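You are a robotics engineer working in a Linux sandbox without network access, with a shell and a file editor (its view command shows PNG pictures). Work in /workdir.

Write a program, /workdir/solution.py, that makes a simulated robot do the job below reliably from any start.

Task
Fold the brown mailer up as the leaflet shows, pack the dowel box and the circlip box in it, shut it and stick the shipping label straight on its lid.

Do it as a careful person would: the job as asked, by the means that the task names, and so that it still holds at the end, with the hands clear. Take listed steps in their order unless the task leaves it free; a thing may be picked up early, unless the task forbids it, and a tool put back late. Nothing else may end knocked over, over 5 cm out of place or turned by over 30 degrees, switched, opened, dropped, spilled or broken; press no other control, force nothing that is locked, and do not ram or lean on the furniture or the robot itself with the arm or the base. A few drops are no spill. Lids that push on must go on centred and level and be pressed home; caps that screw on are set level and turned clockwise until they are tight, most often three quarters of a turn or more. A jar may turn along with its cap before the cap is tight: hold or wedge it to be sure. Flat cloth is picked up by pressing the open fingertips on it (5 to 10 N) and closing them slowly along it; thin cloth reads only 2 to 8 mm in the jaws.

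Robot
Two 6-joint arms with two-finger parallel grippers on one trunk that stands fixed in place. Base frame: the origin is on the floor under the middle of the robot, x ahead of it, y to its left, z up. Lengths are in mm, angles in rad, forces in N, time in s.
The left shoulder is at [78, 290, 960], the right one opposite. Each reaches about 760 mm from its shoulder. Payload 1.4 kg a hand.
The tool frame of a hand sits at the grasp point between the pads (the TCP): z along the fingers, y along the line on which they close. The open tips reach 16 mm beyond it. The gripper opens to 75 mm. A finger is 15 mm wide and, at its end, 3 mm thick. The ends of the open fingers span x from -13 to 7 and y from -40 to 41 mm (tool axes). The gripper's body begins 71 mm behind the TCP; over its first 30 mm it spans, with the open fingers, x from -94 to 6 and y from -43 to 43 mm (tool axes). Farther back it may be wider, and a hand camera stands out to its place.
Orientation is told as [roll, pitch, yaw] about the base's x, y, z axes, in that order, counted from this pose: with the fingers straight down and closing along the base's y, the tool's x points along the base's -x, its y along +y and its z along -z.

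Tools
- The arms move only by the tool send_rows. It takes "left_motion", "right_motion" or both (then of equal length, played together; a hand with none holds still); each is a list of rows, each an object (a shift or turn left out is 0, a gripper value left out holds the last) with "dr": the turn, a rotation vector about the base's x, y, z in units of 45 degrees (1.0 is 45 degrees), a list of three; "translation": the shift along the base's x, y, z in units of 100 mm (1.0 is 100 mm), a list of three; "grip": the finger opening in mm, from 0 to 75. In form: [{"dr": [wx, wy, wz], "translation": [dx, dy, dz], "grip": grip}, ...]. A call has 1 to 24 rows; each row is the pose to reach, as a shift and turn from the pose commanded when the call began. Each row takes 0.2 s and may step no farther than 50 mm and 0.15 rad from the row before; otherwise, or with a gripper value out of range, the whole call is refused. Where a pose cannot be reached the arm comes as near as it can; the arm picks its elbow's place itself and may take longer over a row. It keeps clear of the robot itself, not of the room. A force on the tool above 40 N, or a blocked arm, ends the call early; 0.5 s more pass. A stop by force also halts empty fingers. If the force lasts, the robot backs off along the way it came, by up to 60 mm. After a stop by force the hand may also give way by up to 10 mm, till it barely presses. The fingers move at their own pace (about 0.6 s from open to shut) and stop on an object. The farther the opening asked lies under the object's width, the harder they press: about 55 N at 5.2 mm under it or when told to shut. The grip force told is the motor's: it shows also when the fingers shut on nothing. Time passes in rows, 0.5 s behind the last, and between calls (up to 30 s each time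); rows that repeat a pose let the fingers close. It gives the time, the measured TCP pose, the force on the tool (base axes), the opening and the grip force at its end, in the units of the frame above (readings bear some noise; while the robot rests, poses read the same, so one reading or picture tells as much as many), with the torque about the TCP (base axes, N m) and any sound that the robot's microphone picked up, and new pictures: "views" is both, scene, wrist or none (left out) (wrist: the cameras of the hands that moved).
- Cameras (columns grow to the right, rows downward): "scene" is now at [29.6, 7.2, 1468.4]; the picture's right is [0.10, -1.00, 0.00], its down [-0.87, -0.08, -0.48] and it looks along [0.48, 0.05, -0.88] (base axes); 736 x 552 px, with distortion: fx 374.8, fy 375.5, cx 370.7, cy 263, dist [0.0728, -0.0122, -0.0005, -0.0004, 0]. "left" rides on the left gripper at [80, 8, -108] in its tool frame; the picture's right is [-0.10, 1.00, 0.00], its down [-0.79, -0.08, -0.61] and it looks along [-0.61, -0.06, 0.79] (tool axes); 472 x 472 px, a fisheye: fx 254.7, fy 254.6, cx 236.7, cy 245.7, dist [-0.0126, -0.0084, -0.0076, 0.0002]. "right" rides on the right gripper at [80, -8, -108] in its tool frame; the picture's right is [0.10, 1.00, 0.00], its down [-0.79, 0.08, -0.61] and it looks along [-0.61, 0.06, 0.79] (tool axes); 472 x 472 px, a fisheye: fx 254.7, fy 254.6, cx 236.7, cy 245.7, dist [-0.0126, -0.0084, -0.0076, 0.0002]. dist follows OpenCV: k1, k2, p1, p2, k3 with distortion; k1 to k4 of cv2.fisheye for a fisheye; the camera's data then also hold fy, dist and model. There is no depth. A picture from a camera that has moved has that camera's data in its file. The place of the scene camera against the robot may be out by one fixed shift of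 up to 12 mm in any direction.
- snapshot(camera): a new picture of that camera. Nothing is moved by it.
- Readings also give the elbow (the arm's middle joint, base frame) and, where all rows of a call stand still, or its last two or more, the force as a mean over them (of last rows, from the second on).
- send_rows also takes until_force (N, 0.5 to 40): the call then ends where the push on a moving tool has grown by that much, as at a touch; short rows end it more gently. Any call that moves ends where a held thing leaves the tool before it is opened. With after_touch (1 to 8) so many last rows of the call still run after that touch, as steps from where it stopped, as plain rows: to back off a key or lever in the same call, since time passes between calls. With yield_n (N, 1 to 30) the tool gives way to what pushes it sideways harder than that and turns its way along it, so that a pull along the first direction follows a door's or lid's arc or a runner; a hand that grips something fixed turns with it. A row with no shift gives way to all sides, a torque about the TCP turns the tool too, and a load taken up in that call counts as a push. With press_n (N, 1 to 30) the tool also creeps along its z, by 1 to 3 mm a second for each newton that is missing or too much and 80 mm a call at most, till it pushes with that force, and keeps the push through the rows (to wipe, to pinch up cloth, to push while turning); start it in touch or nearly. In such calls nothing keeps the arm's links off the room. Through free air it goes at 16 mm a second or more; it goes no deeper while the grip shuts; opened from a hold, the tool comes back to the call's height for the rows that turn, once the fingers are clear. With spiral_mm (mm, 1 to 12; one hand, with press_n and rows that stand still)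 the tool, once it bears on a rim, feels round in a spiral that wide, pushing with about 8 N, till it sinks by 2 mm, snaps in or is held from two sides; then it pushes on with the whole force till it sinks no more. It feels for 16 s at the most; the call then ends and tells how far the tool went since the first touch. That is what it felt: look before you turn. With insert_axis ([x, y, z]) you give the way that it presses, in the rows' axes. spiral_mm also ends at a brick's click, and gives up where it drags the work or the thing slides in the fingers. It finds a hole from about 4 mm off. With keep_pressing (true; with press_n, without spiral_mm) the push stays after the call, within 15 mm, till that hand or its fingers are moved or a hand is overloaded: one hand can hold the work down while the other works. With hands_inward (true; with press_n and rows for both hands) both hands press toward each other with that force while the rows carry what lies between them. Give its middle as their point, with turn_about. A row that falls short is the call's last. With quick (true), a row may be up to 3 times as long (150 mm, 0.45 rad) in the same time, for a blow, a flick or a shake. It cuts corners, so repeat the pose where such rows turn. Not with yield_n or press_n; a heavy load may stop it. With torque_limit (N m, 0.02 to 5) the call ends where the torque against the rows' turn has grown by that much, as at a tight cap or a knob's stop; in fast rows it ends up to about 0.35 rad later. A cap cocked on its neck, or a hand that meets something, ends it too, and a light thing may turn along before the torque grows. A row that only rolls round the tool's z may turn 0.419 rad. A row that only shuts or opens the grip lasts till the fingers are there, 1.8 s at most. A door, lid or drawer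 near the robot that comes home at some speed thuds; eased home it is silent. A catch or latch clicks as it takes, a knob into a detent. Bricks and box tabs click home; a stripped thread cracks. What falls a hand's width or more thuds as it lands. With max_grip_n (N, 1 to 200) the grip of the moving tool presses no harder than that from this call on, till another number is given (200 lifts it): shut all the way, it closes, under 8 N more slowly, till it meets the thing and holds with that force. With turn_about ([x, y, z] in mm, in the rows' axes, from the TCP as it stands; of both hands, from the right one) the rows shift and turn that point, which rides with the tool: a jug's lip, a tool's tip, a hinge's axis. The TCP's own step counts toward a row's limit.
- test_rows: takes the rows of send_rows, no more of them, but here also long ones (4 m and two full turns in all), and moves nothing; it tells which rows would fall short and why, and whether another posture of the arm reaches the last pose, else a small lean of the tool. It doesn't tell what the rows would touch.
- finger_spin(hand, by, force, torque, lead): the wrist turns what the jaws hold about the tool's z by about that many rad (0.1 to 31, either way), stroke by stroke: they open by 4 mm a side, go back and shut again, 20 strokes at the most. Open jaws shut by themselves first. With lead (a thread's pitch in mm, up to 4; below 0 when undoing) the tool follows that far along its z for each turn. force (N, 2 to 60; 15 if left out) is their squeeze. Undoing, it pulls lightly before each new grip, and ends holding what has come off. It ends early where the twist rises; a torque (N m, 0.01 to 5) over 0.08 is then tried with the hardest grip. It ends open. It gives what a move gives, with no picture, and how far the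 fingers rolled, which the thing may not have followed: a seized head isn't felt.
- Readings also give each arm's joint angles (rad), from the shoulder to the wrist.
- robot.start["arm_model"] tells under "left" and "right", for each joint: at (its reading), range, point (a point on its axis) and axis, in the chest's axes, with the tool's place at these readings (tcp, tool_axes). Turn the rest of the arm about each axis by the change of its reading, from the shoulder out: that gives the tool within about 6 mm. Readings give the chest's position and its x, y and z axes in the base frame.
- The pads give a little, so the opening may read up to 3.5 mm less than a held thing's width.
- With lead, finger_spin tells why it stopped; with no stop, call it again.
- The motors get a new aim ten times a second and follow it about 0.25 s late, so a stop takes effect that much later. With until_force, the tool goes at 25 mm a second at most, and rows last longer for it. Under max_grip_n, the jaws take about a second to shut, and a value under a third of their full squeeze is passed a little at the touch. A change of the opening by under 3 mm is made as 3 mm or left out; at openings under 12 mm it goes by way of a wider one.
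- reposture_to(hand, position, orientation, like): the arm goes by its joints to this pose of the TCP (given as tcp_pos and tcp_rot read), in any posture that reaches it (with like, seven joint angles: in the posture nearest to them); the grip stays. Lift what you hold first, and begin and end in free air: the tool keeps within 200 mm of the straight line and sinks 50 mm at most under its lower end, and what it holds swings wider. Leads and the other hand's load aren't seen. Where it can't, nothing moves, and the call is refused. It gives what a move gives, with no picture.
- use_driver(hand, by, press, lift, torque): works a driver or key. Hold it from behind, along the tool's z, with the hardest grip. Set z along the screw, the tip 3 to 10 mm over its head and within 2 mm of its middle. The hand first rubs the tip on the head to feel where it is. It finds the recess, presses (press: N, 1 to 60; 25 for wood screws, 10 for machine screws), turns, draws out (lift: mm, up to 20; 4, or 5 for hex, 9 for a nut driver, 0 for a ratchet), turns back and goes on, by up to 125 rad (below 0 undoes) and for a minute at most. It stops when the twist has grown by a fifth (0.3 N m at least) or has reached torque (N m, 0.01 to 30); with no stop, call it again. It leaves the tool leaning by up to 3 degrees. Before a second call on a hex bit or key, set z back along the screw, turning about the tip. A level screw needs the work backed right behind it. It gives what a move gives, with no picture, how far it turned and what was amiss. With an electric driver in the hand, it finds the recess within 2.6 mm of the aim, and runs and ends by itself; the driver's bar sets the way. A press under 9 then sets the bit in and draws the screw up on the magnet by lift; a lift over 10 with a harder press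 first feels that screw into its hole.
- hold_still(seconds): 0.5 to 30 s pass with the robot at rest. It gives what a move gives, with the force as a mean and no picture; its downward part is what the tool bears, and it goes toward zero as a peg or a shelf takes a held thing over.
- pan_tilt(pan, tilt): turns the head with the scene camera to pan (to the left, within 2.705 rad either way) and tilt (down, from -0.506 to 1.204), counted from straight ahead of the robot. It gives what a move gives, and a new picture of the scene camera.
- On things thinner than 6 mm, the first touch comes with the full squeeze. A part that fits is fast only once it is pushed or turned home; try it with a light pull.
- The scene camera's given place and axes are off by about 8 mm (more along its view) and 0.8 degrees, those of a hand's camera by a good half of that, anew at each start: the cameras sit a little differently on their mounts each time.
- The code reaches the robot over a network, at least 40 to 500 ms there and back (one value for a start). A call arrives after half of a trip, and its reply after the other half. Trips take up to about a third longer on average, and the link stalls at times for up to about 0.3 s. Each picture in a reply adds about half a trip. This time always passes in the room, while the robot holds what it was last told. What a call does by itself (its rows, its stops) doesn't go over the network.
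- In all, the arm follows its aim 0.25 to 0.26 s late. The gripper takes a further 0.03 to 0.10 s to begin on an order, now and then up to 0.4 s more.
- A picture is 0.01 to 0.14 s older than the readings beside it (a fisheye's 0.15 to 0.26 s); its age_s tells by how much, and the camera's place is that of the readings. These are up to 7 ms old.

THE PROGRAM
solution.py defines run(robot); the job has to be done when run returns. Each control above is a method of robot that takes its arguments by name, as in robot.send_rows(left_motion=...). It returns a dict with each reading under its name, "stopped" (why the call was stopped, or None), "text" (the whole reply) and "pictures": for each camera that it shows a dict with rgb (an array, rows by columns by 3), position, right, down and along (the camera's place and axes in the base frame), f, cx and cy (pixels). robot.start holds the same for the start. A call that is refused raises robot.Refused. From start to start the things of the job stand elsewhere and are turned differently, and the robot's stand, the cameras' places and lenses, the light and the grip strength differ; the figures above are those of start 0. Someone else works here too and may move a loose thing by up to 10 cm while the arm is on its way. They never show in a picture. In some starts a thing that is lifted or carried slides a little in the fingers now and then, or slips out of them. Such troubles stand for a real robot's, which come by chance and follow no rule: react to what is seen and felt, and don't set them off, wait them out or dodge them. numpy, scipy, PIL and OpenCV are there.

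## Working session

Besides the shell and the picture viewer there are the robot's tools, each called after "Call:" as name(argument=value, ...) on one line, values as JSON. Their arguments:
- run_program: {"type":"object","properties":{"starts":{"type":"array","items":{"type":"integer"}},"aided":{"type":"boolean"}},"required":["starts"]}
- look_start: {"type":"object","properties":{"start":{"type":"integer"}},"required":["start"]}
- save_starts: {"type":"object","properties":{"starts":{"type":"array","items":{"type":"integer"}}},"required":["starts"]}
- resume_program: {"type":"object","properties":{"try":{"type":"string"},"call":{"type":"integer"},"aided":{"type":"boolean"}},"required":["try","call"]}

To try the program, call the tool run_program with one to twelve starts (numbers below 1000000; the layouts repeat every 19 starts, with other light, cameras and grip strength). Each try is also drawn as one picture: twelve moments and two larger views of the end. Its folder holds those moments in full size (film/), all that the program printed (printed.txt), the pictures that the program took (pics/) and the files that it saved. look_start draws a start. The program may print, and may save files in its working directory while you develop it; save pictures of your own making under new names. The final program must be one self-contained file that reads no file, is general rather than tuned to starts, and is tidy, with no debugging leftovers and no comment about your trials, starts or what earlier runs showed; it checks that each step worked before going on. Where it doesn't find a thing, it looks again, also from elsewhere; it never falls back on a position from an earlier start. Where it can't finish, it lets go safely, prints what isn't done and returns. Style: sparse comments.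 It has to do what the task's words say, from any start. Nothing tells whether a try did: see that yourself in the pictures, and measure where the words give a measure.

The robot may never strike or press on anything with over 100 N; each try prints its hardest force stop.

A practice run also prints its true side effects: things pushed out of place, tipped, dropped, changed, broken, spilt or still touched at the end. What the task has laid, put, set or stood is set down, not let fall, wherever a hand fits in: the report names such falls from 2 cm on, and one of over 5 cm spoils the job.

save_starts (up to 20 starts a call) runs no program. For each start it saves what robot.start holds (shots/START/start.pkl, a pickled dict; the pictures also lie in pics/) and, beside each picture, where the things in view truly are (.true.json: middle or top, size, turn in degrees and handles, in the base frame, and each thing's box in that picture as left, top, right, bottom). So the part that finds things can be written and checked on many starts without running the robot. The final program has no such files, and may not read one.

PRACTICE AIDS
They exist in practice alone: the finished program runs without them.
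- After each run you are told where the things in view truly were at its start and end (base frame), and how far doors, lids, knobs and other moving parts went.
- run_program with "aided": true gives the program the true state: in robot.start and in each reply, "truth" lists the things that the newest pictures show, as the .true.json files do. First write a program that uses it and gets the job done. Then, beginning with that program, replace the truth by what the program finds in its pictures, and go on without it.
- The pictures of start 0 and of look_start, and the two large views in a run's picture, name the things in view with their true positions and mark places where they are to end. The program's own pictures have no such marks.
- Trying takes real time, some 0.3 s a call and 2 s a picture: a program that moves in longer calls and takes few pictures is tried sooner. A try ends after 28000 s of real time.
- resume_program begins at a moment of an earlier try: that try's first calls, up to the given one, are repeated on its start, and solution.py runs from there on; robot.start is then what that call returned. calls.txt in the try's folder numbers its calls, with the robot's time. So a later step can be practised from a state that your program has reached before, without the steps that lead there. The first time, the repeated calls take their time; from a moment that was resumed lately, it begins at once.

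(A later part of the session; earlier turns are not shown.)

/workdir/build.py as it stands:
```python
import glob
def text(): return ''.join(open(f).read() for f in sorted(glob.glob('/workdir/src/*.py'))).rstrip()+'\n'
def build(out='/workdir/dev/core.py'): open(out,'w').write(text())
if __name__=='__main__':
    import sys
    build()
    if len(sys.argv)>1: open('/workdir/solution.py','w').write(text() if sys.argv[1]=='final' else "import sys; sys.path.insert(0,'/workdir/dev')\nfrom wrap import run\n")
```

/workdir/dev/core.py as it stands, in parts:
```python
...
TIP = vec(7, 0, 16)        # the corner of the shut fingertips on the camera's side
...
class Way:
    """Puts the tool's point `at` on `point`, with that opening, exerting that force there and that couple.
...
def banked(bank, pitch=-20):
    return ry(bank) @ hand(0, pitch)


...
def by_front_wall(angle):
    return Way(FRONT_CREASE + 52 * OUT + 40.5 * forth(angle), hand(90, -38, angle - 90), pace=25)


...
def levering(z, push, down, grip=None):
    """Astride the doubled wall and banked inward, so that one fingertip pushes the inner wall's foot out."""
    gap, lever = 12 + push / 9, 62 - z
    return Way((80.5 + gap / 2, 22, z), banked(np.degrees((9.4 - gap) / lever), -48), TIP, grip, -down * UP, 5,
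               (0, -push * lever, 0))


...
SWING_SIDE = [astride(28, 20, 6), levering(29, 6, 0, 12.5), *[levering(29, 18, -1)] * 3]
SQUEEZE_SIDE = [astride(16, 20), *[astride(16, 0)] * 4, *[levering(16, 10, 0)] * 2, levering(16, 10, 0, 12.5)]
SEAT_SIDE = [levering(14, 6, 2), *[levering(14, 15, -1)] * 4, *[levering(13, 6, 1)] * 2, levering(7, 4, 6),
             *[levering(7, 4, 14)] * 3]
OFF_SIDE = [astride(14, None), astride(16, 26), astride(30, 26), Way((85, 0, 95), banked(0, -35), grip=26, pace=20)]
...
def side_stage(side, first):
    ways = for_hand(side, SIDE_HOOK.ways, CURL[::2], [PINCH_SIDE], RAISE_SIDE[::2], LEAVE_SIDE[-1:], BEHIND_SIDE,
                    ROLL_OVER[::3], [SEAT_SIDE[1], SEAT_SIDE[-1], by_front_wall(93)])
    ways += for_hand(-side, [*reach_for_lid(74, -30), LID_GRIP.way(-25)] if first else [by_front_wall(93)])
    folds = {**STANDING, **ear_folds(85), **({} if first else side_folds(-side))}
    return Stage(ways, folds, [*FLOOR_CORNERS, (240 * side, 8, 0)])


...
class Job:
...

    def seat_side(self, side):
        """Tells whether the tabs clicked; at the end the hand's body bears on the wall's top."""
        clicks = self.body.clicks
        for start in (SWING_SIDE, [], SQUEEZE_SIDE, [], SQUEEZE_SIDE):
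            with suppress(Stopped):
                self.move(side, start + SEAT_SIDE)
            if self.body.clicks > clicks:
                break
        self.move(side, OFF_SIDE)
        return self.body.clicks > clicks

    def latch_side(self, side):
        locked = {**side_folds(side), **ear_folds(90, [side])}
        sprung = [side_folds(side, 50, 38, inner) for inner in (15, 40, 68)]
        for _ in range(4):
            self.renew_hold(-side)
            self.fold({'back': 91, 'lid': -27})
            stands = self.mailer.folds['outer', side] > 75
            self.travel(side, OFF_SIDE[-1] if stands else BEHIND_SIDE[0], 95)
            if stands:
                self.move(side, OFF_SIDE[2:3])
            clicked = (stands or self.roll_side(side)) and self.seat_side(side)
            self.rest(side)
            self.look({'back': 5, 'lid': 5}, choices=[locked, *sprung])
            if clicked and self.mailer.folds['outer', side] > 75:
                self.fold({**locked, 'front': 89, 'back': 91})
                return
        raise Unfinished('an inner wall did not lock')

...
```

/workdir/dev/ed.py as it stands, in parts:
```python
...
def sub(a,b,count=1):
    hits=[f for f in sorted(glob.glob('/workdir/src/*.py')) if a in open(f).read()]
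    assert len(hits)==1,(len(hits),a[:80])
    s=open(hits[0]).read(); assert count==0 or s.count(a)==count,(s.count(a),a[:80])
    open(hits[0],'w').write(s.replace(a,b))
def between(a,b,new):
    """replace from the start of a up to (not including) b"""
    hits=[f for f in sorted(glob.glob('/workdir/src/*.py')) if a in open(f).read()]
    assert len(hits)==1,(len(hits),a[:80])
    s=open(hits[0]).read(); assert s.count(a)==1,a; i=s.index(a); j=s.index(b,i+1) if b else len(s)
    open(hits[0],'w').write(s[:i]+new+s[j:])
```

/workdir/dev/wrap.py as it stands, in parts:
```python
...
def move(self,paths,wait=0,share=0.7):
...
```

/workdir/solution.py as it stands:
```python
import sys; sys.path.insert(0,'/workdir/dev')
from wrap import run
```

```bash
cd /workdir && cat src/g_paths.py
```

```text
# ---------------------------------------------------------------- paths in the mailer's frame

FRONT_CREASE, BACK_CREASE, SIDE_CREASE = vec(0, -54, 1.5), vec(0, 54, 1.5), vec(88, 0, 1.5)
LID_CREASE = vec(0, 54, 62.5)
OUT = vec(1, 0, 0)
HEIGHT = 63.0


def forth(angle):
    return vec(0, -cosd(angle), sind(angle))


def back(angle):
    return vec(0, cosd(angle), sind(angle))


def aside(angle):
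    return vec(cosd(angle), 0, sind(angle))


def hand(yaw, pitch, roll=0):
    """At no turn the fingers point down and close along X, with the camera toward the front."""
    return rz(90 + yaw) @ ry(pitch) @ rx(roll) @ DOWN


def banked(bank, pitch=-20):
    return ry(bank) @ hand(0, pitch)


def pad(opening, finger=1):
    return TIP + (0, finger * opening / 2, 0)


FACING = planar((0, 0, -90))
PARKED = Way((440, 230, 260), hand(0, 0), TCP, 75, pace=45)
LOOKS = [Way(point, hand(*turn), TCP, 75, pace=45) for point, turn in (
    ((117, 281, 114), (-7, -1, 5)), ((190, 313, 130), (54, -39, 33)), ((156, 413, 148), (92, -5, 12)),
    ((195, 375, 127), (123, -38, -33)), ((149, 345, 143), (87, -5, -35)))]
REST = Way((195, -10, 140), hand(65, -28), pace=45)


class Hook:
    """Lifts the edge of a flat flap by the friction of one pad, then works that pad under it."""

    def __init__(self, crease, direction, reach, yaw, finger, opening, lift, push):
        self.edge = lambda angle: crease + direction(angle) * reach
        corner, out = vec(-13, finger * opening / 2, 13), direction(0)

        def turn(t, twist=0):
            return hand(yaw - finger * (7 - 5 * t - twist), 16 - 34 * t, -finger * (12 + 4 * t))

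        start = Way(self.edge(0), turn(0), corner, opening, pace=20)
        self.above = start.but(7 * out + 12 * UP)
        self.land = [start.but(7 * out - UP, pace=5), start.but(7 * out, force=-6.8 * UP, pace=7)]
        self.pick = [start.but(force=-out * push * part - UP * down)
                     for part, down in ((0.5, 8), (1, 8), (1, 6.8), (1, 3.2))]
        self.pick += [start.but(self.edge(lift * t) - self.edge(0),
                                force=direction(lift * t + 90) * t - direction(lift * t) * push)
                      for t in (0.1, 0.35, 0.65, 1)]
        turns = [turn(t) for t in (0.2, 0.4, 0.6, 0.8, 1)] + [turn(1, 6), turn(1, 11)]
        self.walk = [Way(self.edge(lift), R, corner, opening, self.pick[-1].force, 20) for R in turns]
        self.out = out
        self.ways = [self.above, self.land[-1], self.pick[-1], self.walk[-1]]


# Front and back wall. The floor is tipped up by its front edge, the front wall is
# pinched and the floor let down again, which breaks the front crease.

FRONT_HOOK = Hook(vec(52, 54, 0), forth, 168.5, 90, 1, 30, 6.5, 7)
PRESS_BACK = Way((15, 92, 3), hand(88, -33, 18), grip=0, force=-18 * UP)
CLEAR_OF_BACK = [Way((170, 110, 130), hand(80, -25)), Way((230, 40, 150), hand(70, -25))]
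PRESS_FLOOR = Way((62, 32, 3), hand(85, -33, 12), grip=0, force=-20 * UP)


def by_front_wall(angle):
    return Way(FRONT_CREASE + 52 * OUT + 40.5 * forth(angle), hand(90, -38, angle - 90), pace=25)


def leave_front(angle):
    way = by_front_wall(angle)
    return [way, way.but(grip=12), way.but(grip=28), way.but(45 * UP)]


def tipping(angle):
    t = np.clip((angle - 28) / 42, 0, 1)
    force = 2 * forth(angle + 90) - forth(angle) * np.interp(angle, (10, 25, 50, 80), (6, 4, 3, 0))
    return Way(FRONT_HOOK.edge(angle) - UP * np.clip((angle - 30) * 0.3, 0, 13),
               hand(99 - 9 * t, -18 - 14 * t, 12 * t - 16), (7, 15, 7), force=force, pace=20)


def pinching(point, turn, openings=(30, 15, 3)):
    """Shuts or opens the jaws with the outer pad standing still."""
    return [Way(point, turn, pad(gap), 0 if gap == 3 else gap) for gap in openings]


TIP_FLOOR = [tipping(angle) for angle in (10, 14, 18, 22, 28, 36, 44, 52, 60, 70, 80, 92)]
PINCH_FRONT = pinching(FRONT_HOOK.edge(92) - 22 * UP, hand(90, -32))
LOWER_FLOOR = [Way(BACK_CREASE + 52 * OUT + 108 * forth(angle) + 41 * UP, hand(90, -32), pace=12,
                   force=-UP * np.interp(angle, (0, 30, 70, 90), (3, 3, 5, 2)))
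               for angle in (80, 70, 60, 50, 40, 30, 20, 10, 3, 0)]


def front_push(angle, force, pace):
    return Way(FRONT_CREASE + 52 * OUT + 42 * forth(angle) - 2 * forth(angle + 90),
               hand(90, -30, -np.clip((angle - 90) / 2, 0, 15)), pad(30), force=force, pace=pace)


FRONT_OVER = (pinching((52, -55.5, 44), hand(90, -30), (3, 16, 30))
              + [front_push(a, forth(a + 90) * f, 15) for a, f in ((90, 3), (105, 4.5), (120, 5.5), (135, 6.5))]
              + [front_push(145, (0, 4.5, -9), 8), front_push(152, (0, 4.5, -15), 8), front_push(157, (0, 5, -22), 8)])
FRONT_BACK = [front_push(a, forth(a + 90) * f, 25) for a, f in ((135, 4), (115, 2), (95, 0))]
REGRIP_FRONT = pinching((52, -57, 42), hand(90, -38, -2))


def by_wing(wall, lid, away=0, grip=None, force=(0, 0, 0), pace=12):
    """Pinches the lid beside its wing; both angles count from the table."""
    point = BACK_CREASE + 76 * OUT + 61 * back(wall) + 86 * back(lid)
    point = point + away * (86 * OUT + 5 * back(lid))
    return Way(point, rx(max(lid, 60) - 90) @ hand(90, -50), TCP, grip, force, pace)


def reach_for_wing(wall, lid):
    """Beside the leaning lid, onto it, and then up with it while the jaws shut."""
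    return [by_wing(wall, wall + lid, 1, 70, pace=40), by_wing(wall, wall + lid, 0, 70, pace=40),
            by_wing(wall + 10, wall + lid + 10, grip=45), by_wing(60, 60, grip=20), by_wing(60, 60, grip=0)]


BACK_OVER = [by_wing(wall, lid, force=(0, y, z)) for wall, lid, y, z in (
    (70, 70, -3, -3), (85, 85, -2.5, -5), (97, 97, -1.5, -7),
    (110, 98, -3.5, -13), (125, 96, -1, -16), (138, 94, 1, -16), (149, 92, 2, -20))]
BACK_BACK = ([by_wing(wall, lid, force=-f * UP) for wall, lid, f in ((140, 90, 10), (120, 80, 6), (100, 68, 3))]
             + [by_wing(88, 60, force=-2 * UP)] * 2 + [by_wing(88, 60, grip=20), by_wing(88, 60, grip=60),
                                                       by_wing(88, 60, 1, 60, pace=25)])


def ear_paths(end, wall):
    """Shut fingertips push the front (-1) or back (1) ear in: approach, push, return."""
    leaning = shift(*BACK_CREASE) @ frame(rx(min(wall - 80, 0))) @ shift(*-BACK_CREASE)

    def way(x, y, z, twist, pitch, lean, angle=0, force=0, pace=14):
        return Way((x, -end * y, z), hand(90 - end * twist, pitch, -end * lean), (-3, 0, 15), 0,
                   force * vec(-sind(angle), -end * cosd(angle), 0), pace)

    if end < 0:
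        near = [(178, -40, 70, 0, -30, 10), (168, -88, 26, 0, -30, 6), (142, -104, 20, 0, -30, 0),
                (114, -100, 18, 0, -30, 0)]
        push = [(116, -78, 17, 0, -30, 0, -20, 0.5), (123, -55, 16, 0, -30, 0, 20, 1), (122, -35, 14, 0, -30, 0, 50, 1)]
    else:
        near = [(155, -60, 95, 0, -33, 25), (140, -78, 58, 0, -33, 25), (128, -86, 32, 0, -33, 25)]
        push = [(126, -68, 32, 0, -33, 20, 5, 1), (123, -53, 25, 0, -35, 5, 25, 1), (120, -36, 15, 0, -33, -3, 50, 1)]
    push += [(112, -22, 13, -10, -30, 0, 75, 1), (92, -19, 12, -20, -33, 12, 100, 1),
             (76, -19, 12, -25, -33, 22, 120, 1), (64, -25, 12, -25, -33, 22, 135, 1.5),
             (57, -30, 12, -25, -33, 22, 145, 1.5), (54, -35, 12, -25, -33, 22, 155, 1.5)]
    leave = [(60, -22, 14, -25, -33, 22), (76, -13, 45, -20, -33, 18), (100, -5, 85, -10, -33, 12)]
    return [[way(*w, pace=pace).placed(leaning) for w in path] for path, pace in ((near, 30), (push, 14), (leave, 25))]


EARS = {'back ear': 1, 'front ear': -1}

# Side walls. The inner wall is hooked, pinched and pulled up, then rolled over the ears by one
# finger, squeezed against the outer wall and slid down till its tabs click.

SIDE_HOOK = Hook(vec(88, 8, 0), aside, 127.5, 0, -1, 36, 8.5, 6)
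CURL = [Way((x, -10, z), banked(bank), pad(36, -1), force=(-f, 0, f / 5), pace=10)
        for x, z, bank, f in ((209, 13, 22, 5), (205, 17, 30, 4), (198, 22, 35, 3), (188, 27, 35, 3), (178, 30, 35, 3))]


def by_inner_wall(outer, inner, grip=None, force=0, depth=22, pace=12):
    point = SIDE_CREASE + (0, -10, 0) + 61.5 * aside(outer) + 6.5 * aside((outer + inner) / 2) + depth * aside(inner)
    return Way(point, banked(90 - inner), TIP, grip, force * aside(outer + 90), pace)


def rolling(x, z, bank, opening, force=(0, 0, 0), y=-10, pitch=-20, pace=14):
    return Way((x, y, z), banked(bank, pitch), pad(opening), opening, force, pace)


def astride(z, grip, pace=12):
    return Way((84, 22, z), banked(-4, -48), TIP, grip, pace=pace)


def levering(z, push, down, grip=None):
    """Astride the doubled wall and banked inward, so that one fingertip pushes the inner wall's foot out."""
    gap, lever = 12 + push / 9, 62 - z
    return Way((80.5 + gap / 2, 22, z), banked(np.degrees((9.4 - gap) / lever), -48), TIP, grip, -down * UP, 5,
               (0, -push * lever, 0))


PINCH_SIDE = by_inner_wall(8, 55, 0, depth=30, pace=6)
RAISE_SIDE = [by_inner_wall(a, b, force=3.5) for a, b in ((25, 58), (37, 64), (50, 72), (65, 80), (80, 88), (92, 96))]
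LEAVE_SIDE = [by_inner_wall(75, 85), by_inner_wall(58, 72), by_inner_wall(58, 72, 10), by_inner_wall(58, 72, 30),
              by_inner_wall(58, 72, 30, depth=80, pace=20)]
BEHIND_SIDE = [rolling(185, 128, 25, 62, pace=25), rolling(182, 80, 25, 62, pace=25)]
ROLL_OVER = [rolling(x, z, bank, opening, force * aside(angle), pace=pace) for x, z, bank, opening, angle, force, pace in (
    (155, 85, 35, 70, 160, 0.5, 14), (125, 93, 43, 75, 175, 1, 14), (95, 95, 46, 75, 195, 1.5, 14),
    (69, 92, 43, 75, 220, 2.5, 12), (52, 83, 32, 68, 245, 3, 8), (42, 66, 13, 55, 265, 3, 8))]
ROLL_DOWN = [rolling(x, z, bank, opening, y=y, pitch=pitch, pace=7) for x, z, bank, opening, y, pitch in (
    (40, 52, 6, 51, -5, -24), (46, 40, 0, 47, 2, -30), (56, 33, -5, 39, 10, -38), (66, 26, -5, 29, 20, -46))]
SWING_SIDE = [astride(28, 20, 6), levering(29, 6, 0, 12.5), *[levering(29, 18, -1)] * 3]
SQUEEZE_SIDE = [astride(16, 20), *[astride(16, 0)] * 4, *[levering(16, 10, 0)] * 2, levering(16, 10, 0, 12.5)]
SEAT_SIDE = [levering(14, 6, 2), *[levering(14, 15, -1)] * 4, *[levering(13, 6, 1)] * 2, levering(7, 4, 6),
             *[levering(7, 4, 14)] * 3]
OFF_SIDE = [astride(14, None), astride(16, 26), astride(30, 26), Way((85, 0, 95), banked(0, -35), grip=26, pace=20)]


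# The lid. Its lean counts from upright, toward the front. A flipped hand has its camera on top.

def on_lid(lean, x, along, inside=0):
    return LID_CREASE + rx(lean) @ (x, -inside, along)


def lid_hand(lean, slant, flip=1):
    return rx(lean) @ hand(90 * flip, -slant * flip)


class LidGrip:
    """A pinch on the lid that presses the mailer down through the back wall."""

    def __init__(self, x, along, slant, flip=1, inside=0):
        self.x, self.along, self.slant, self.flip, self.inside = x, along, slant, flip, inside

    def way(self, lean, out=0, along=0, inside=0, grip=None, turned=None, pace=25):
        point = on_lid(lean, self.x + out, self.along + along, self.inside + inside)
        return Way(point, lid_hand(lean if turned is None else turned, self.slant, self.flip), grip=grip, pace=pace)

    def hold(self, lean, force):
        pose, foot = self.way(lean).pose, on_lid(lean, 0.6 * self.x, 0)
        return Way(foot, pose[:3, :3], apply(inverse(pose), foot), force=(0, -2, -force), pace=8)

    def leave(self, lean):
        return [self.way(lean, pace=10), self.way(lean, inside=6, grip=20), self.way(lean, inside=14, grip=60),
                self.way(lean, 165 - self.x, 40, 10, 60)]


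LID_GRIP = LidGrip(62, 58, 55)
WING_GRIPS = {RIGHT: LidGrip(51, 56, 55, 1, 1.5), LEFT: LidGrip(51, 66, 50, -1, 1.5)}


def reach_for_lid(wall, lid):
    """Ways beside the lid and onto it, for those folds."""
    lean, behind = wall + lid - 90, 61 * (back(wall) - UP)
    return [LID_GRIP.way(lean + 5, out, along, grip=68, turned=max(lean + 20, -25)).but(behind)
            for out, along in ((103, 30), (0, 0))]


def wing_paths(grip):
    """The front finger gets behind a wing and sweeps it round onto the lid."""
    def way(x, inside, opening, angle=0, force=0, pace=10):
        return Way(on_lid(0, x, grip.along, inside), lid_hand(0, grip.slant, grip.flip), pad(opening, grip.flip),
                   opening, force * vec(-sind(angle), -cosd(angle), 0), pace)

    near = [way(173, 10, 60, pace=30), way(158, -25, 60, pace=30), way(116, -22, 60, pace=30)]
    sweep = [(116, -2, 60, 0, 1), (114, 12, 60, 20, 3), (106, 26, 60, 45, 3.5), (92, 35, 60, 70, 3.5),
             (76, 37, 54, 95, 3), (62, 33, 40, 100, 2.5), (54, 26, 28, 90, 1.5), (51, 16, 18)]
    return near, [way(*w) for w in sweep]


def tucking(along, inside, opening, angle=0, force=0, x=15, pace=10):
    return Way(on_lid(0, x, 104.5 + along, inside), lid_hand(0, 42), pad(opening), opening,
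               force * vec(0, -cosd(angle), -sind(angle)), pace)


def steering(lean, turned, reach, slant, force):
    """The open jaws span the crease between lid and tuck flap and keep it folded."""
    flap = lean - 58
    span = reach * cosd(turned - flap) / cosd(lean - turned)
    opening = reach * sind(turned - flap) + span * sind(lean - turned) + 4
    push = rx(lean) @ (0, -1, 0) * np.interp(lean, (0, 60), (2, 3.5)) * force / 5 + back(flap) * force
    return Way(on_lid(lean, 15, 104.5 - span, -1.5), lid_hand(turned, slant), pad(opening, -1), opening, push, 7)


def on_top(lean, turned, opening, force=0, along=80, pace=6):
    return Way(on_lid(lean, 7.5, along, -1.5), lid_hand(turned, 30), pad(opening, -1), opening, -force * UP, pace)


WINGS = {side: wing_paths(grip) for side, grip in WING_GRIPS.items()}
REACH_TUCK = [tucking(25, -15, 68, x=130, pace=30), tucking(30, -20, 68, x=70, pace=30), tucking(36, -18, 68, pace=30)]
SWEEP_TUCK = [tucking(*w) for w in (
    (40, -4, 68, 0, 1), (41, 6, 68, 5, 7), (39, 15, 68, 20, 8.5), (30, 25, 68, 45, 7.5), (14, 33, 68, 75, 7.5),
    (-2, 36, 68, 92, 7.5), (-17, 35, 68, 95, 7.5), (-20, 33, 50, 95, 7), (-22, 31, 35, 95, 6))]
HALF_SHUT = (10.5, 21, 31.5, 42)
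STEER_HALF = [steering(a, 0.3 * a, 36 - 0.06 * a, 42 - 0.15 * a, 5 - 0.05 * a) for a in HALF_SHUT]
LEAVE_HALF = [WING_GRIPS[LEFT].way(42, *w, pace=20) for w in (
    (0, 0, 0), (0, 0, 1.5, 12), (19, 4, 4.5, 20), (74, 19, -1.5, 24), (114, 19, -31.5, 24))]
BACKSTOP = Way((0, 59, 42), lid_hand(-12, 42), grip=0, pace=7)
REACH_BACK = [BACKSTOP.but((120, 26, 48)), BACKSTOP.but((30, 26, 15), pace=30), BACKSTOP.but((0, 20, 0), pace=30)]
STEER_DOWN = [steering(*w, 5) for w in ((44, 14, 33, 35), (52, 21, 32, 33), (58, 26, 30, 32), (65, 32, 29, 30),
                                        (73, 38, 27, 30))]
TUCK_IN = [on_top(76, 30, 44, 3), on_top(82, 18, 50, 4)]
OFF_LID = [on_top(75, 18, 50, pace=25), on_top(55, 10, 50, pace=25)]
PRESS_LID = Way(on_lid(90, 7.5, 85, -1.5), lid_hand(0, 30), grip=0, force=-12 * UP)

# The boxes and the label.

BOXES = {'dowel box': ((85, 50, 17), 'green', (27, 6, -90)), 'circlip box': ((75, 45, 18), 'blue', (-33, 6, -90))}
PACKING_PITCH = -22
LABEL_SIZE, FEEDER_TOP, LABEL_SPOT = (60, 80, 0), 815.0, vec(20, 0, HEIGHT)
LAID = vec(19, 4, 2.5)        # where a label that will lie right is seen while its near end is still held up
WATCH = REST.but((10, 50, 0))


def box_grasp(size, pitch=PACKING_PITCH):
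    """Across a box, in its frame; the camera is toward its X."""
    return Way((7, 0, size[2] - 11), rz(180) @ ry(pitch) @ DOWN, pace=8)


def label_hand(point, heading, slope, grip=None, pace=6):
    """One finger above and one below the label, pointing along it and down by the slope."""
    turn = rz(heading) @ rx(-slope) @ np.array([(-1, 0, 0), (0, 0, 1), (0, 1, 0)], float)
    return Way(point, turn, (-3, 0, 14.5), grip, pace=pace)


def taking_label(heading, slope):
    return [label_hand((0, y, z), heading, slope, grip, pace) for y, z, grip, pace in (
        (-62, 25, 30, 30), (-55, 8, 30, 10), (-27, 0, 30, 10), (-27, 0, 0, 6),
        (-33, 12, 0, 6), (-55, 25, 0, 6), (-80, 60, 0, 10))]


def laying(angle, heading, slope, grasp=(0, -25, 0)):
    """The label's far end stays on the lid while the held end comes down from that angle."""
    forward = rz(heading) @ (0, 1, 0)
    return label_hand(LABEL_SPOT + grasp + 70 * (forward * (1 - cosd(angle)) + UP * sind(angle)), heading, slope)


def leaving_label(heading, slope):
    way, backward = laying(5, heading, slope).but(grip=8, pace=5), rz(heading) @ (0, -1, 0)
    return [way, way.but(12 * backward + 2 * UP), way.but(24 * backward + 6 * UP),
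            way.but(24 * backward + (-50, 0, 45), pace=25)]


def dab(x, y, force=8):
    return Way(LABEL_SPOT + (x, y, 0), hand(90, -30, 12), grip=0, force=-force * UP)
```

```bash
cd /workdir && cat src/f_motion.py src/c_mailer.py; cat /tmp/p1.py; cat dev/ed.py
```

```text
# ---------------------------------------------------------------- motion

TIP = vec(7, 0, 16)        # the corner of the shut fingertips on the camera's side
TCP = vec(0, 0, 0)


class Way:
    """Puts the tool's point `at` on `point`, with that opening, exerting that force there and that couple.

    The hand gets there in rows of at most `pace` mm.
    """

    def __init__(self, point, turn, at=TIP, grip=None, force=(0, 0, 0), pace=30, couple=(0, 0, 0)):
        self.point, self.force, self.grip, self.pace = vec(*point), vec(*force), grip, pace
        self.pose = frame(turn, point) @ shift(*-vec(*at))
        self.moment = np.cross(self.point - self.pose[:3, 3], self.force) + couple

    def but(self, by=(0, 0, 0), **changes):
        at = apply(inverse(self.pose), self.point)
        values = {'grip': self.grip, 'force': self.force, 'pace': self.pace, **changes}
        return Way(self.point + by, self.pose[:3, :3], at, **values)

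    def placed(self, T, side=RIGHT):
        """This way in the room, mirrored for the left hand."""
        way, mirror = copy(self), T @ np.diag([side, 1, 1, 1])
        way.pose = mirror @ self.pose @ np.diag([1, side, 1, 1])
        way.point = apply(mirror, self.point)
        way.force, way.moment = mirror[:3, :3] @ self.force, side * mirror[:3, :3] @ self.moment
        return way

    def against(self, other, share):
        """Also bears a share of the other hand's force, of which the table takes the downward part."""
        way, load = copy(self), share * np.maximum(other.force, (-np.inf, -np.inf, 0))
        way.force = self.force - load
        way.moment = self.moment - np.cross(other.point - self.pose[:3, 3], load)
        return way


def pushing(ways, force):
    """The ways with that force added along their course."""
    course = np.gradient([way.point for way in ways], axis=0)
    return [way.but(force=way.force + force * d / max(np.linalg.norm(d), 0.5)) for way, d in zip(ways, course)]


def passage(arm, start, end, height):
    """Ways from a pose to a way: up to a height, across with the wrist turning as its joints allow, down."""
    a, b = (shift(0, 0, max(height - apply(T, TIP)[2], 0)) @ T for T in (start, end.pose))
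    qa, qb = arm.solve(a), arm.solve(b)
    ways = [Way(apply(a, TIP) * (1 - t) + apply(b, TIP) * t, arm.forward(qa * (1 - t) + qb * t)[:3, :3], pace=45)
            for t in np.linspace(0, 1, int(abs(qb - qa).max() / 0.4) + 2)]
    for way in ways[1:]:
        way.grip = end.grip
    return ways + [end]


def rows_needed(poses, pace, turn=0.138):
    steps = [difference(a, b) for a, b in zip(poses, poses[1:])]
    return int(max(max(np.linalg.norm(d[:3]) / pace, np.linalg.norm(d[3:]) / turn) for d in steps)) + 1


def opening(before, after, t):
    return after if before is None or after is None else before + (after - before) * t


class Body:
    """Moves the hands along ways, while a hand that holds the work keeps pressing on it."""

    def __init__(self, robot):
        self.robot, self.reply = robot, robot.start
        self.arms = {side: Arm(side) for side in SIDES}
        self.aims = {side: arm.read_pose(self.reply) for side, arm in self.arms.items()}
        self.holds = {}
        self.adrift = set()
        self.clicks = 0

    def call(self, control, **arguments):
        self.reply = {**self.reply, 'pictures': {}, **getattr(self.robot, control)(**arguments)}
        self.clicks += self.reply['text'].count('click')
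        return self.reply

    def reading(self, side, name):
        return np.array(self.reply[f'{self.arms[side].name}_{name}'], float)

    def gap(self, side):
        return float(self.reading(side, 'finger_gap'))

    def pose(self, side):
        return self.arms[side].true_pose(self.arms[side].joints(self.reply))

    def lag(self, side, way):
        """How far the way's point on the tool is from its place."""
        return apply(self.pose(side) @ inverse(way.pose), way.point) - way.point

    def move(self, paths, wait=0, share=0.7):
        """Plays paths of equal length (side -> ways), then stands still for so many rows."""
        leader = next(iter(paths.values()))
        for side, hold in self.holds.items():
            paths = {side: [hold.against(way, share) for way in leader], **paths}
        goals = [{side: (self.arms[side].command(way.pose, way.force, way.moment), way.grip, way.pace)
                  for side, way in zip(paths, ways)} for ways in zip(*paths.values())]
        goals += goals[-1:] * wait
        slips = bumps = 0
        while goals:
            rows, ends = self.rows_to(goals, 0.5 if bumps else 1)
            done = self.send(rows[:24])
            stop = self.reply['stopped']
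            if stop and 'left the tool' in self.reply['text'] and slips < 5:
                slips += 1
            elif stop and not bumps:
                bumps += 1
            elif stop:
                raise Stopped(f'a hand was stopped: {stop}')
            elif done < min(len(rows), 24):
                done = min(end for end in ends if end >= done)
            goals = goals[sum(end <= done for end in ends):]

    def rows_to(self, goals, speed):
        """Rows (side -> pose, grip) through the goals, and how many of them lead to each goal."""
        rows, ends, before = [], [], {side: (self.aims[side], None, 0) for side in goals[0]}
        for goal in goals:
            count = max(rows_needed([before[side][0], T], pace * speed) for side, (T, _, pace) in goal.items())
            for count in range(count, 3 * count + 1):
                poses = {side: [before[side][0], *(self.arms[side].within(blend(before[side][0], T, t))
                                                   for t in np.arange(1, count + 1) / count)]
                         for side, (T, _, _) in goal.items()}
                if max(rows_needed(path, 48, 0.146) for path in poses.values()) == 1:
                    break
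            for i in range(1, count + 1):
                rows.append({side: (poses[side][i], opening(before[side][1], grip, i / count))
                             for side, (_, grip, _) in goal.items()})
            ends.append(len(rows))
            before = goal
        return rows, ends

    def send(self, rows):
        """Gives the number of rows that were played."""
        motions = {}
        for side in rows[0]:
            motion = motions[self.arms[side].name + '_motion'] = []
            for T, grip in (row[side] for row in rows):
                d = difference(self.aims[side], T)
                motion.append({'translation': (d[:3] / 100).tolist(), 'dr': (d[3:] / (np.pi / 4)).tolist(),
                               **({} if grip is None else {'grip': float(np.clip(grip, 0, 75))})})
        reply = self.call('send_rows', **motions)
        stopped = re.search(r'stopped in row (\d+)', reply['text'])
        short = dict(re.findall(r'(left|right) hand out of reach\D*(\d+)', reply['text']))
        done = int(stopped.group(1)) - 1 if stopped else min(map(int, short.values()), default=len(rows))
        for side, arm in self.arms.items():
            if arm.name in short:
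                self.adrift.add(side)
            if reply['stopped'] or arm.name in short:
                self.aims[side] = arm.read_pose(reply)
            elif side in rows[0]:
                self.aims[side] = rows[done - 1][side][0]
        return done

    def travel(self, ends, height=TABLE + 110):
        """Takes free hands to their ways (side -> way) through the air."""
        paths = {side: passage(self.arms[side], self.pose(side), end, height) for side, end in ends.items()}
        count = max(map(len, paths.values()))
        self.move({side: path[:-1] + path[-2:-1] * (count - len(path)) + path[-1:] for side, path in paths.items()})
        for side in self.adrift & set(ends):
            self.adrift.remove(side)
            T = self.aims[side] = self.arms[side].read_pose(self.reply)
            with suppress(self.robot.Refused):
                self.call('reposture_to', hand=self.arms[side].name, position=T[:3, 3].tolist(),
                          orientation=Rotation.from_matrix(T[:3, :3] @ DOWN).as_euler('xyz').tolist())

    def press(self, side, way):
        """Lands on the way's point and presses down with its force; gives the way that does so."""
        part = way.but(force=0.55 * way.force, pace=12)
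        self.move({side: [way.but(-2 * UP, force=TCP, pace=5), part]}, wait=1)
        arm = self.arms[side]
        softness = (arm.jacobian(arm.joints(self.reply))[2] ** 2 / STIFFNESS).sum() / 1000
        excess = self.reading(side, 'force')[2] + part.force[2]
        way = way.but(UP * np.clip(excess * softness, -8, 8), pace=15)
        self.move({side: [way]}, wait=1)
        return way

    def dwell(self, seconds):
        self.call('hold_still', seconds=seconds)


# ---------------------------------------------------------------- the mailer

def both_halves(half):
    return half + [(-x, y) for x, y in half[::-1] if x]


def cut_out():
    """Panels of the blank: name -> parent, point on the crease, its axis, outline."""
    panels = {
        'floor': (None, (0, 0), (1, 0), both_halves([(88, -54), (88, 54)])),
        'front': ('floor', (0, -54), (-1, 0),
                  both_halves([(0, -104.5), (7, -107.5), (10, -114.5), (85, -114.5), (85, -54)])),
        'back': ('floor', (0, 54), (1, 0), both_halves([(85, 54), (85, 115)])),
        'lid': ('back', (0, 115), (1, 0), both_halves([(78, 115), (78, 219.5)])),
        'tuck': ('lid', (0, 219.5), (1, 0), both_halves([(74, 219.5), (74, 255), (68.5, 267.5), (56, 273)])),
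    }
    ear = [(85, 57.5), (131, 57.5), (135, 61.5), (135, 98), (110, 112.5), (85, 113.5)]
    inner = [(156, 51), (215.5, 48.5), (215.5, 38), (218.5, 37), (218.5, 20), (215.5, 19)]
    flaps = {
        'outer': ('floor', [(88, -55.5), (149.5, -55.5), (149.5, 55.5), (88, 55.5)]),
        'top': ('outer', [(149.5, -51), (156, -51), (156, 51), (149.5, 51)]),
        'inner': ('top', inner + [(x, -y) for x, y in inner[::-1]]),
        'front ear': ('front', [(x, -y) for x, y in ear]),
        'back ear': ('back', ear),
        'wing': ('lid', [(78, 117.5), (90, 120.5), (100, 127), (115, 143), (129.5, 163), (129.5, 195), (78, 214)]),
    }
    for side, (name, (parent, outline)) in product(SIDES, flaps.items()):
        panels[name, side] = (parent if parent in panels else (parent, side), (outline[0][0] * side, 0),
                              (0, -side), [(x * side, y) for x, y in outline])
    return panels


PANELS = cut_out()
CARD = 3.0
RIMS = {name: along_outline([(x, y, 0) for x, y in panel[3]], 4) for name, panel in PANELS.items()}


class Mailer:
    """Where the mailer lies and how far each crease is folded."""

    ink = 'card'

    def __init__(self, place, folds=()):
        self.place = vec(*place)
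        self.folds = {**dict.fromkeys(PANELS, 0.0), **dict(folds)}

    @property
    def frame(self):
        return planar(self.place)

    def changed(self, folds=(), by=(0, 0, 0)):
        return Mailer(self.place + by, {**self.folds, **dict(folds)})

    def outlines(self, layers=2):
        """Outline of each panel in the room, at so many depths in the card."""
        frames, outlines = {None: self.frame}, []
        for name, (parent, point, axis, _) in PANELS.items():
            R, p = rotation(vec(*axis, 0) * np.radians(self.folds[name])), vec(*point, CARD / 2)
            frames[name] = frames[parent] @ frame(R, p - R @ p)
            outlines += [apply(frames[name], RIMS[name] + UP * depth) for depth in np.linspace(0, CARD, layers)]
        return outlines


def foot(c='r'):
    a=np.radians(np.cumsum([S.A[c+k] for k in('ow','wt','iw')])); L=np.array([61.5,6.5,62.5])
    return 'foot %.2f %.2f ow %.1f wt %.1f fw %.1f bw %.1f'%(88+L@np.cos(a),1.5+L@np.sin(a),S.A[c+'ow'],S.A[c+'wt'],S.A['fw'],S.A['bw'])
def lv(z,push,down,fx=0,fy=0,grip=None,dx=0,dy=0):
    gap, lever = 12 + max(push,0) / 9, 62 - z
    return Way((80.5 + gap / 2+dx, 22+dy, z), banked(np.degrees((9.4 - gap) / lever), -48), TIP, grip, (fx,fy,-down), 5,(0, -push * lever, 0))
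V={
 0:[lv(7,4,14,fy=8),lv(7,4,14,fy=-8),lv(7,4,14,fy=8),lv(7,4,14,fy=-8)],
 1:[lv(7,4,14,fx=5),lv(7,4,14,fx=-5),lv(7,4,14,fx=8),lv(7,4,14,fx=-8)],
 2:[lv(7,15,14),lv(7,25,14),lv(7,35,14),lv(7,10,14),lv(7,0,14),lv(7,-10,14)],
 3:[lv(7,4,14,grip=0),lv(7,4,14,grip=0),lv(7,4,14,grip=12.5),lv(7,4,14,grip=16),lv(7,4,14,grip=0),lv(7,4,14,grip=9)],
 4:[lv(13,6,0),lv(14,25,-1),lv(11,25,2),lv(9,25,6),lv(7,25,14),lv(7,10,14)],
 5:[lv(13,6,0),lv(14,25,-1),lv(11,12,1),lv(9,12,2),lv(9,8,2),lv(9,4,2),lv(9,0,2),lv(9,-4,2)],
}
def seat_side(self,side):
    clicks=self.body.clicks; k=variant()
    self.move(side,SWING_SIDE+SEAT_SIDE); log('V',k,foot())
    for way in V[k]:
        try: self.move(side,[way],wait=2)
        except Stopped: log('stopped')
        log('   ',foot(),'F',self.body.reading(side,'grip_force'))
        if self.body.clicks>clicks: break
    S.dry=1
    raise Unfinished('test')
Job.seat_side=seat_side
import glob
def sub(a,b,count=1):
    hits=[f for f in sorted(glob.glob('/workdir/src/*.py')) if a in open(f).read()]
    assert len(hits)==1,(len(hits),a[:80])
    s=open(hits[0]).read(); assert count==0 or s.count(a)==count,(s.count(a),a[:80])
    open(hits[0],'w').write(s.replace(a,b))
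def between(a,b,new):
    """replace from the start of a up to (not including) b"""
    hits=[f for f in sorted(glob.glob('/workdir/src/*.py')) if a in open(f).read()]
    assert len(hits)==1,(len(hits),a[:80])
    s=open(hits[0]).read(); assert s.count(a)==1,a; i=s.index(a); j=s.index(b,i+1) if b else len(s)
    open(hits[0],'w').write(s[:i]+new+s[j:])
```

```bash
cd /workdir && cat > /tmp/e.py <<'E'
import sys; sys.path.insert(0,'dev')
from ed import *
between('def levering(z, push, down, grip=None):','PINCH_SIDE =','''def levering(z, push, down, grip=None, along=0):
    """Astride the doubled wall and banked inward, so that one fingertip pushes the inner wall's foot out."""
    gap, lever = 12 + push / 9, 62 - z
    return Way((80.5 + gap / 2, 22, z), banked(np.degrees((9.4 - gap) / lever), -48), TIP, grip, (0, along, -down), 5,
               (0, -push * lever, 0))


def seating(along=0):
    """Levers the foot out to the slots; then the hand's body bears on the wall's top."""
    return [levering(14, 6, 2), *[levering(14, 15, -1, along=along)] * 4, *[levering(13, 6, 1, along=along)] * 2,
            levering(7, 4, 6), *[levering(7, 4, 14)] * 3]


def rocking(along):
    """Frees a wall's top that has caught on the corner of the held wall or on an ear."""
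    return [levering(7, 4, 14, along=along * part) for part in (-0.5, -1, -1, -1, -1, 0, 0.5, 0.5, 0.5, 0)]


''')
between('SEAT_SIDE = [levering(14, 6, 2)','OFF_SIDE =','')
sub('[SEAT_SIDE[1], SEAT_SIDE[-1], by_front_wall(93)])','seating()[1::9], [by_front_wall(93)])')
between('    def seat_side(self, side):','    def latch_side','''    def seat_side(self, side):
        """Tells whether the tabs clicked."""
        clicks, held = self.body.clicks, np.sign(self.pinches[-side].point[1])
        again = [rocking(8 * held), seating(3 * held), rocking(8 * held), SQUEEZE_SIDE + seating()]
        for path in [SWING_SIDE + seating(), seating(), *again * 3]:
            with suppress(Stopped):
                self.move(side, path)
            if self.body.clicks > clicks:
                break
        self.move(side, OFF_SIDE)
        return self.body.clicks > clicks

''')
E
python /tmp/e.py && python build.py dev && cat dev/wrap.py && sed -n 186,196p runs/094_start33/calls.txt | cut -c1-200
```

```text
# development wrapper: logs, truth comparison, state pickles for resuming
import sys,os,glob,pickle,time,inspect,json,types
import numpy as np, cv2
here=os.path.dirname(os.path.abspath(__file__))
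import core
from core import *
np.set_printoptions(precision=0,suppress=True,linewidth=200)
CFG=json.load(open('/workdir/dev/cfg.json'))
class S: n=0; A={}; M=None; things={}; out=None; job=None; t0=time.time()
def log(*a):
    print(S.n,*a,file=S.out,flush=True)
def short(n): return ''.join(w[0] for w in n.split()[2:]) if n.count(' ')>2 else 'lid'
def where():
    return '/'.join(f.function for f in inspect.stack(0)[::-1] if f.filename.endswith('core.py') and f.function not in('move','send','call','<lambda>','<listcomp>','<dictcomp>'))[-46:]
def truth_line():
    o=''
    if S.M is not None: o+='M%.0f,%.0f,%.0f'%tuple(S.M[:3])+(' z%.0f t%s'%tuple(S.M[3:]) if S.M[3]>742.5 else '')
    ch={k:v for k,v in S.A.items() if abs(v-S.P.get(k,0))>CFG.get('step',2.5)}; S.P.update(ch)
    return o+' '+' '.join(f'{k}={v:.0f}' for k,v in ch.items())
S.P={}
_call=Body.call
def call(self,control,**k):
    r=_call(self,control,**k); S.n+=1
    pickle.dump((S.n,control,{**{a:b for a,b in r.items() if a!='arm_model'},'pictures':{c:{**p,'rgb':cv2.imencode('.png',np.asarray(p['rgb']))[1]} for c,p in r['pictures'].items()}}),S.rep); S.rep.flush()
    print(S.n,*key(r),file=S.keys,flush=True)
    for t in r.get('truth',[]):
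        if 'now' in t: S.A[short(t['name'])]=t['now']
        elif t['name']=='brown mailer': S.M=(*t['centre'][:2],t['yaw'],t['centre'][2],t['tilt'])
        elif 'centre' in t: S.things[t['name']]=t
    odd=[l for l in r['text'].split('\n') if l and not l.startswith(('time_s','left_','right_','chest','head','stops so far','left joints','right joints'))]
    if odd and control in('send_rows','hold_still'): log('!!',' | '.join(odd)[:230])
    return r
Body.call=call
_move=Body.move
def move(self,paths,wait=0,share=0.7):
    try: _move(self,paths,wait,share)
    finally:
        w=where(); o=w
        if not w.endswith('travel'):
            R=S.job.mailer.frame[:3,:3] if S.job.mailer else np.eye(3)
            for side,p in paths.items():
                P=apply(inverse(S.job.mailer.frame),p[-1].point)
                o+=f" {'R' if side>0 else 'L'}{P} lag{R.T@self.lag(side,p[-1])} f{R.T@self.reading(side,'force')} g{self.gap(side):.1f}"
            log(o,truth_line())
Body.move=move
_view=Job.view
def view(self,side=None):
    v=_view(self,side); name=self.body.arms[side].name if side else 'scene'
    pic=dict(v.lens); pic['rgb']=cv2.imencode('.png',np.asarray(pic['rgb']))[1]
    r={k:x for k,x in self.body.reply.items() if k not in('pictures','arm_model')}
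    pickle.dump(dict(pic=pic,name=name,reply=r,side=side,sight=self.sight,mailer=self.mailer,A=dict(S.A),M=S.M,things=dict(S.things),where=where()),open(f'v{S.n:03d}{name[0]}.pkl','wb'))
    return v
Job.view=view
NAMES={'front':'fw','back':'bw','lid':'lid','tuck':'tf'}
for s,c in((1,'r'),(-1,'l')): NAMES.update({('outer',s):c+'ow',('top',s):c+'wt',('inner',s):c+'iw',('front ear',s):c+'fe',('back ear',s):c+'be',('wing',s):c+'lw'})
_fit=core.fit_shape
def fit(views,shape,doubts=(),reach=14):
    m,share=_fit(views,shape,doubts,reach); o=f'  fit {shape.ink} {m.place} share {share:.2f}'
    if shape.ink=='card' and S.M is not None:
        e=wrapped(m.place-S.M[:3]); o+=' err %.1f,%.1f,%.1f '%tuple(e)+' '.join(f'{NAMES[k]}={m.folds[k]:.0f}({S.A.get(NAMES[k],0):.0f})' for k in dict(doubts))
    for n,ink in(('dowel box','green'),('circlip box','blue'),('shipping label','paper')):
        if shape.ink==ink and n in S.things:
            t=S.things[n]; c=m.frame[:3,3]; o+=' err %.1f,%.1f,%.1f'%(c[0]-t['centre'][0],c[1]-t['centre'][1],wrapped(np.degrees(np.arctan2(m.frame[1,0],m.frame[0,0]))-t['yaw'],180))
    log(o,f'[{len(views)}]'); return m,share
core.fit_shape=fit
_lk=core.likeness
def lk(v,m):
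    x=_lk(v,m)
    if 'shut_lid' in where() or 'label_on' in where(): log('  like',m.folds.get('lid'),m.folds.get('tuck'),round(x))
    return x
core.likeness=lk
_look=Job.look
def look(self,*a,**k):
    if CFG.get('wrist') and not getattr(S,'dry',0):
        for side in self.body.holds: self.view(side)
    return _look(self,*a,**k)
Job.look=look
def key(r): return np.r_[r['left_joint angles'],r['right_joint angles'],r['time_s']*.001]
class Proxy:
    def __init__(s,robot,replies): s.robot,s.replies,s.Refused=robot,replies,robot.Refused
    def __getattr__(s,name):
        def f(**k):
            if s.replies:
                n,c,r=s.replies.pop(0); assert c==name,(n,c,name)
                if not s.replies: log('-- live from here')
                return {**r,'pictures':{c:{**p,'rgb':cv2.imdecode(p['rgb'],1)} for c,p in r['pictures'].items()}}
            return getattr(s.robot,name)(**k)
        return f
def stream(f):
    with open(f,'rb') as h:
        while True:
            try: yield pickle.load(h)
            except EOFError: return
def variant():
    for k in range(99):
        try: os.mkdir(f'/tmp/variant/{k}'); return k
        except FileExistsError: pass
def run(robot):
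    S.out=open('log.txt','w'); S.rep=open('replies.pkl','wb'); S.keys=open('keys.txt','w'); job=S.job=Job(robot); begin=0
    if CFG.get('patch'): exec(open(CFG['patch']).read(),globals())
    if robot.start['time_s']>0:
        best=(9,None,0); want=key(robot.start)
        for d in sorted(glob.glob('/workdir/runs/*'))[::-1][:40]:
            cand=[(abs(np.loadtxt(f)-want).max(),d,pickle.load(open(f[:-3]+'pkl','rb'))['n']) for f in glob.glob(d+'/state*.key') if abs(np.loadtxt(f)-want).max()<1e-3]
            if os.path.exists(d+'/keys.txt') and os.path.getsize(d+'/keys.txt'):
                K=np.loadtxt(d+'/keys.txt',ndmin=2); e=abs(K[:,1:]-want).max(1); cand.append((e.min(),d,int(K[e.argmin(),0])))
            for c in cand:
                if c[0]<best[0]-1e-7: best=c
        _,d,n=best
        st=max((s for s in (pickle.load(open(f,'rb')) for f in sorted(glob.glob(d+'/state*.pkl'))) if s['n']<=n),key=lambda s:(s['n'],s['step']))
        robot=Proxy(robot,[x for x in stream(d+'/replies.pkl') if st['n']<x[0]<=n] if n>st['n'] else [])
        job=S.job=st['job']; job.body.robot=robot; begin=st['step']; S.n=st['n']; S.A,S.M,S.things=st['truth']
        log('restored',best); globals().get('restored',lambda job:None)(job)
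    for i,(name,step) in list(enumerate(job.steps()))[begin:CFG.get('until',99)]:
        job.body.robot=None; rep=job.body.reply; job.body.reply={**rep,'pictures':{}}
        pickle.dump(dict(job=job,step=i,n=S.n,truth=(S.A,S.M,S.things)),open(f'state{i:02d}.pkl','wb')); np.savetxt(f'state{i:02d}.key',key(rep)); job.body.robot=robot
        log('==',i,name,'t=%.0f real=%.0f'%(rep['time_s'],time.time()-S.t0))
        try: step()
        except (Unfinished,robot.Refused) as e:
            log('FAILED',e); print('FAILED',i,name,e,'call',S.n)
            if not getattr(S,'dry',0):
                for side in (None,1,-1): job.view(side)
            return
    log('== end',' '.join(f'{k}={v:.0f}' for k,v in S.A.items()),{k:(t['centre'],t.get('yaw'),t.get('tilt')) for k,t in S.things.items() if 'lead' not in k},'t=%.0f real=%.0f'%(job.body.reply['time_s'],time.time()-S.t0)); print('end')
186 413.8 s send_rows
187 415.7 s send_rows
188 417.3 s send_rows
189 420.1 s send_rows
190 425.5 s send_rows
191 428.4 s send_rows
192 433.9 s send_rows
193 437.9 s send_rows
194 444.1 s send_rows
195 449.3 s send_rows
196 454.8 s send_rows
```

```bash
cd /workdir && echo '{"until":8}' > dev/cfg.json
```

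```text
(no output)
```

Call:
resume_program(try="094_start33", call=191, aided=true)

```text
start 33: the program ran to its end; ended at 534 s after 40 calls; force stops 0; side effects: mb mailer front is still touched; picture: runs/100_start33/film.png
truly, at the start (base frame, mm): brown mailer middle [361.0, 82.0, 741.0], turned -99.0 degrees; dowel box middle [506.0, -224.0, 748.0], turned 76.0 degrees; brown mailer inside top [365.0, 82.0, 743.0], turned -99.0 degrees; circlip box middle [394.0, -245.0, 749.0], turned 63.0 degrees; shipping label middle [527.0, 322.0, 815.0], turned -109.0 degrees; brown mailer right inner wall middle [331.0, -101.0, 741.0], turned to 0.0 degrees (shut 90.0, open 0.0); brown mailer right wall top middle [336.0, -68.0, 741.0], turned to 0.0 degrees (shut 90.0, open 0.0); brown mailer front wall middle [278.0, 96.0, 741.0], turned to 0.0 degrees (shut 90.0, open 0.0); brown mailer left front ear middle [297.0, 203.0, 741.0], turned to -0.0 degrees (shut 90.0, open 0.0); brown mailer right outer wall middle [342.0, -35.0, 741.0], turned to -0.0 degrees (shut 90.0, open 0.0); brown mailer left outer wall middle [380.0, 200.0, 741.0], turned to -0.0 degrees (shut 90.0, open 0.0); brown mailer right back ear middle [426.0, -38.0, 741.0], turned to 0.0 degrees (shut 90.0, open 0.0); brown mailer right front ear middle [262.0, -11.0, 741.0], turned to -0.0 degrees (shut 90.0, open 0.0); brown mailer left wall top middle [386.0, 233.0, 741.0], turned to 0.0 degrees (shut 90.0, open 0.0); brown mailer back wall middle [445.0, 69.0, 741.0], turned to -0.0 degrees (shut 90.0, open 0.0); brown mailer left back ear middle [461.0, 176.0, 741.0], turned to 0.0 degrees (shut 90.0, open 0.0)
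truly, at the end (base frame, mm): brown mailer middle [371.0, -17.0, 741.0], turned -85.0 degrees; dowel box middle [582.0, -216.0, 748.0], turned 0.0 degrees; brown mailer inside top [375.0, -17.0, 743.0], turned -85.0 degrees; circlip box middle [460.0, -336.0, 749.0], turned 0.0 degrees; shipping label middle [527.0, 322.0, 815.0], turned -109.0 degrees; brown mailer right front ear middle [349.0, -105.0, 770.0], turned to 89.5 degrees (shut 90.0, open 0.0); brown mailer right wall top middle [378.0, -102.0, 802.0], turned to 92.4 degrees (shut 90.0, open 0.0); brown mailer front wall middle [318.0, -22.0, 772.0], turned to 91.2 degrees (shut 90.0, open 0.0); brown mailer right inner wall middle [378.0, -98.0, 772.0], turned to 87.0 degrees (shut 90.0, open 0.0); brown mailer right outer wall middle [378.0, -105.0, 772.0], turned to 89.6 degrees (shut 90.0, open 0.0); brown mailer back wall middle [424.0, -13.0, 772.0], turned to 90.6 degrees (shut 90.0, open 0.0); brown mailer left lid wing middle [437.0, 88.0, 851.0], turned to -0.4 degrees (shut 90.0, open 0.0); brown mailer left front ear middle [334.0, 65.0, 770.0], turned to 89.5 degrees (shut 90.0, open 0.0); brown mailer right lid wing middle [454.0, -110.0, 851.0], turned to -1.2 degrees (shut 90.0, open 0.0); brown mailer left wall top middle [363.0, 68.0, 803.0], turned to 89.0 degrees (shut 90.0, open 0.0); brown mailer left inner wall middle [364.0, 64.0, 773.0], turned to 90.4 degrees (shut 90.0, open 0.0)
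truly, parts that move: brown mailer right inner wall turns from 90 (shut) to 0 (open) degrees: 0 at the start, 0 to 111 on the way, 87 at the end; brown mailer right wall top turns from 90 (shut) to 0 (open) degrees: 0 at the start, 0 to 93.8 on the way, 92.4 at the end; brown mailer front wall turns from 90 (shut) to 0 (open) degrees: 0 at the start, 0 to 91.2 on the way, 91.2 at the end; brown mailer left front ear turns from 90 (shut) to 0 (open) degrees: -0 at the start, -0 to 90.2 on the way, 89.5 at the end; brown mailer right outer wall turns from 90 (shut) to 0 (open) degrees: -0 at the start, -0 to 90.2 on the way, 89.6 at the end; brown mailer left outer wall turns from 90 (shut) to 0 (open) degrees: -0 at the start, -0 to 90.4 on the way, 89.6 at the end; brown mailer right back ear turns from 90 (shut) to 0 (open) degrees: 0 at the start, 0 to 0 on the way, 0 at the end; brown mailer right front ear turns from 90 (shut) to 0 (open) degrees: -0 at the start, -0 to 90 on the way, 89.5 at the end
end
```

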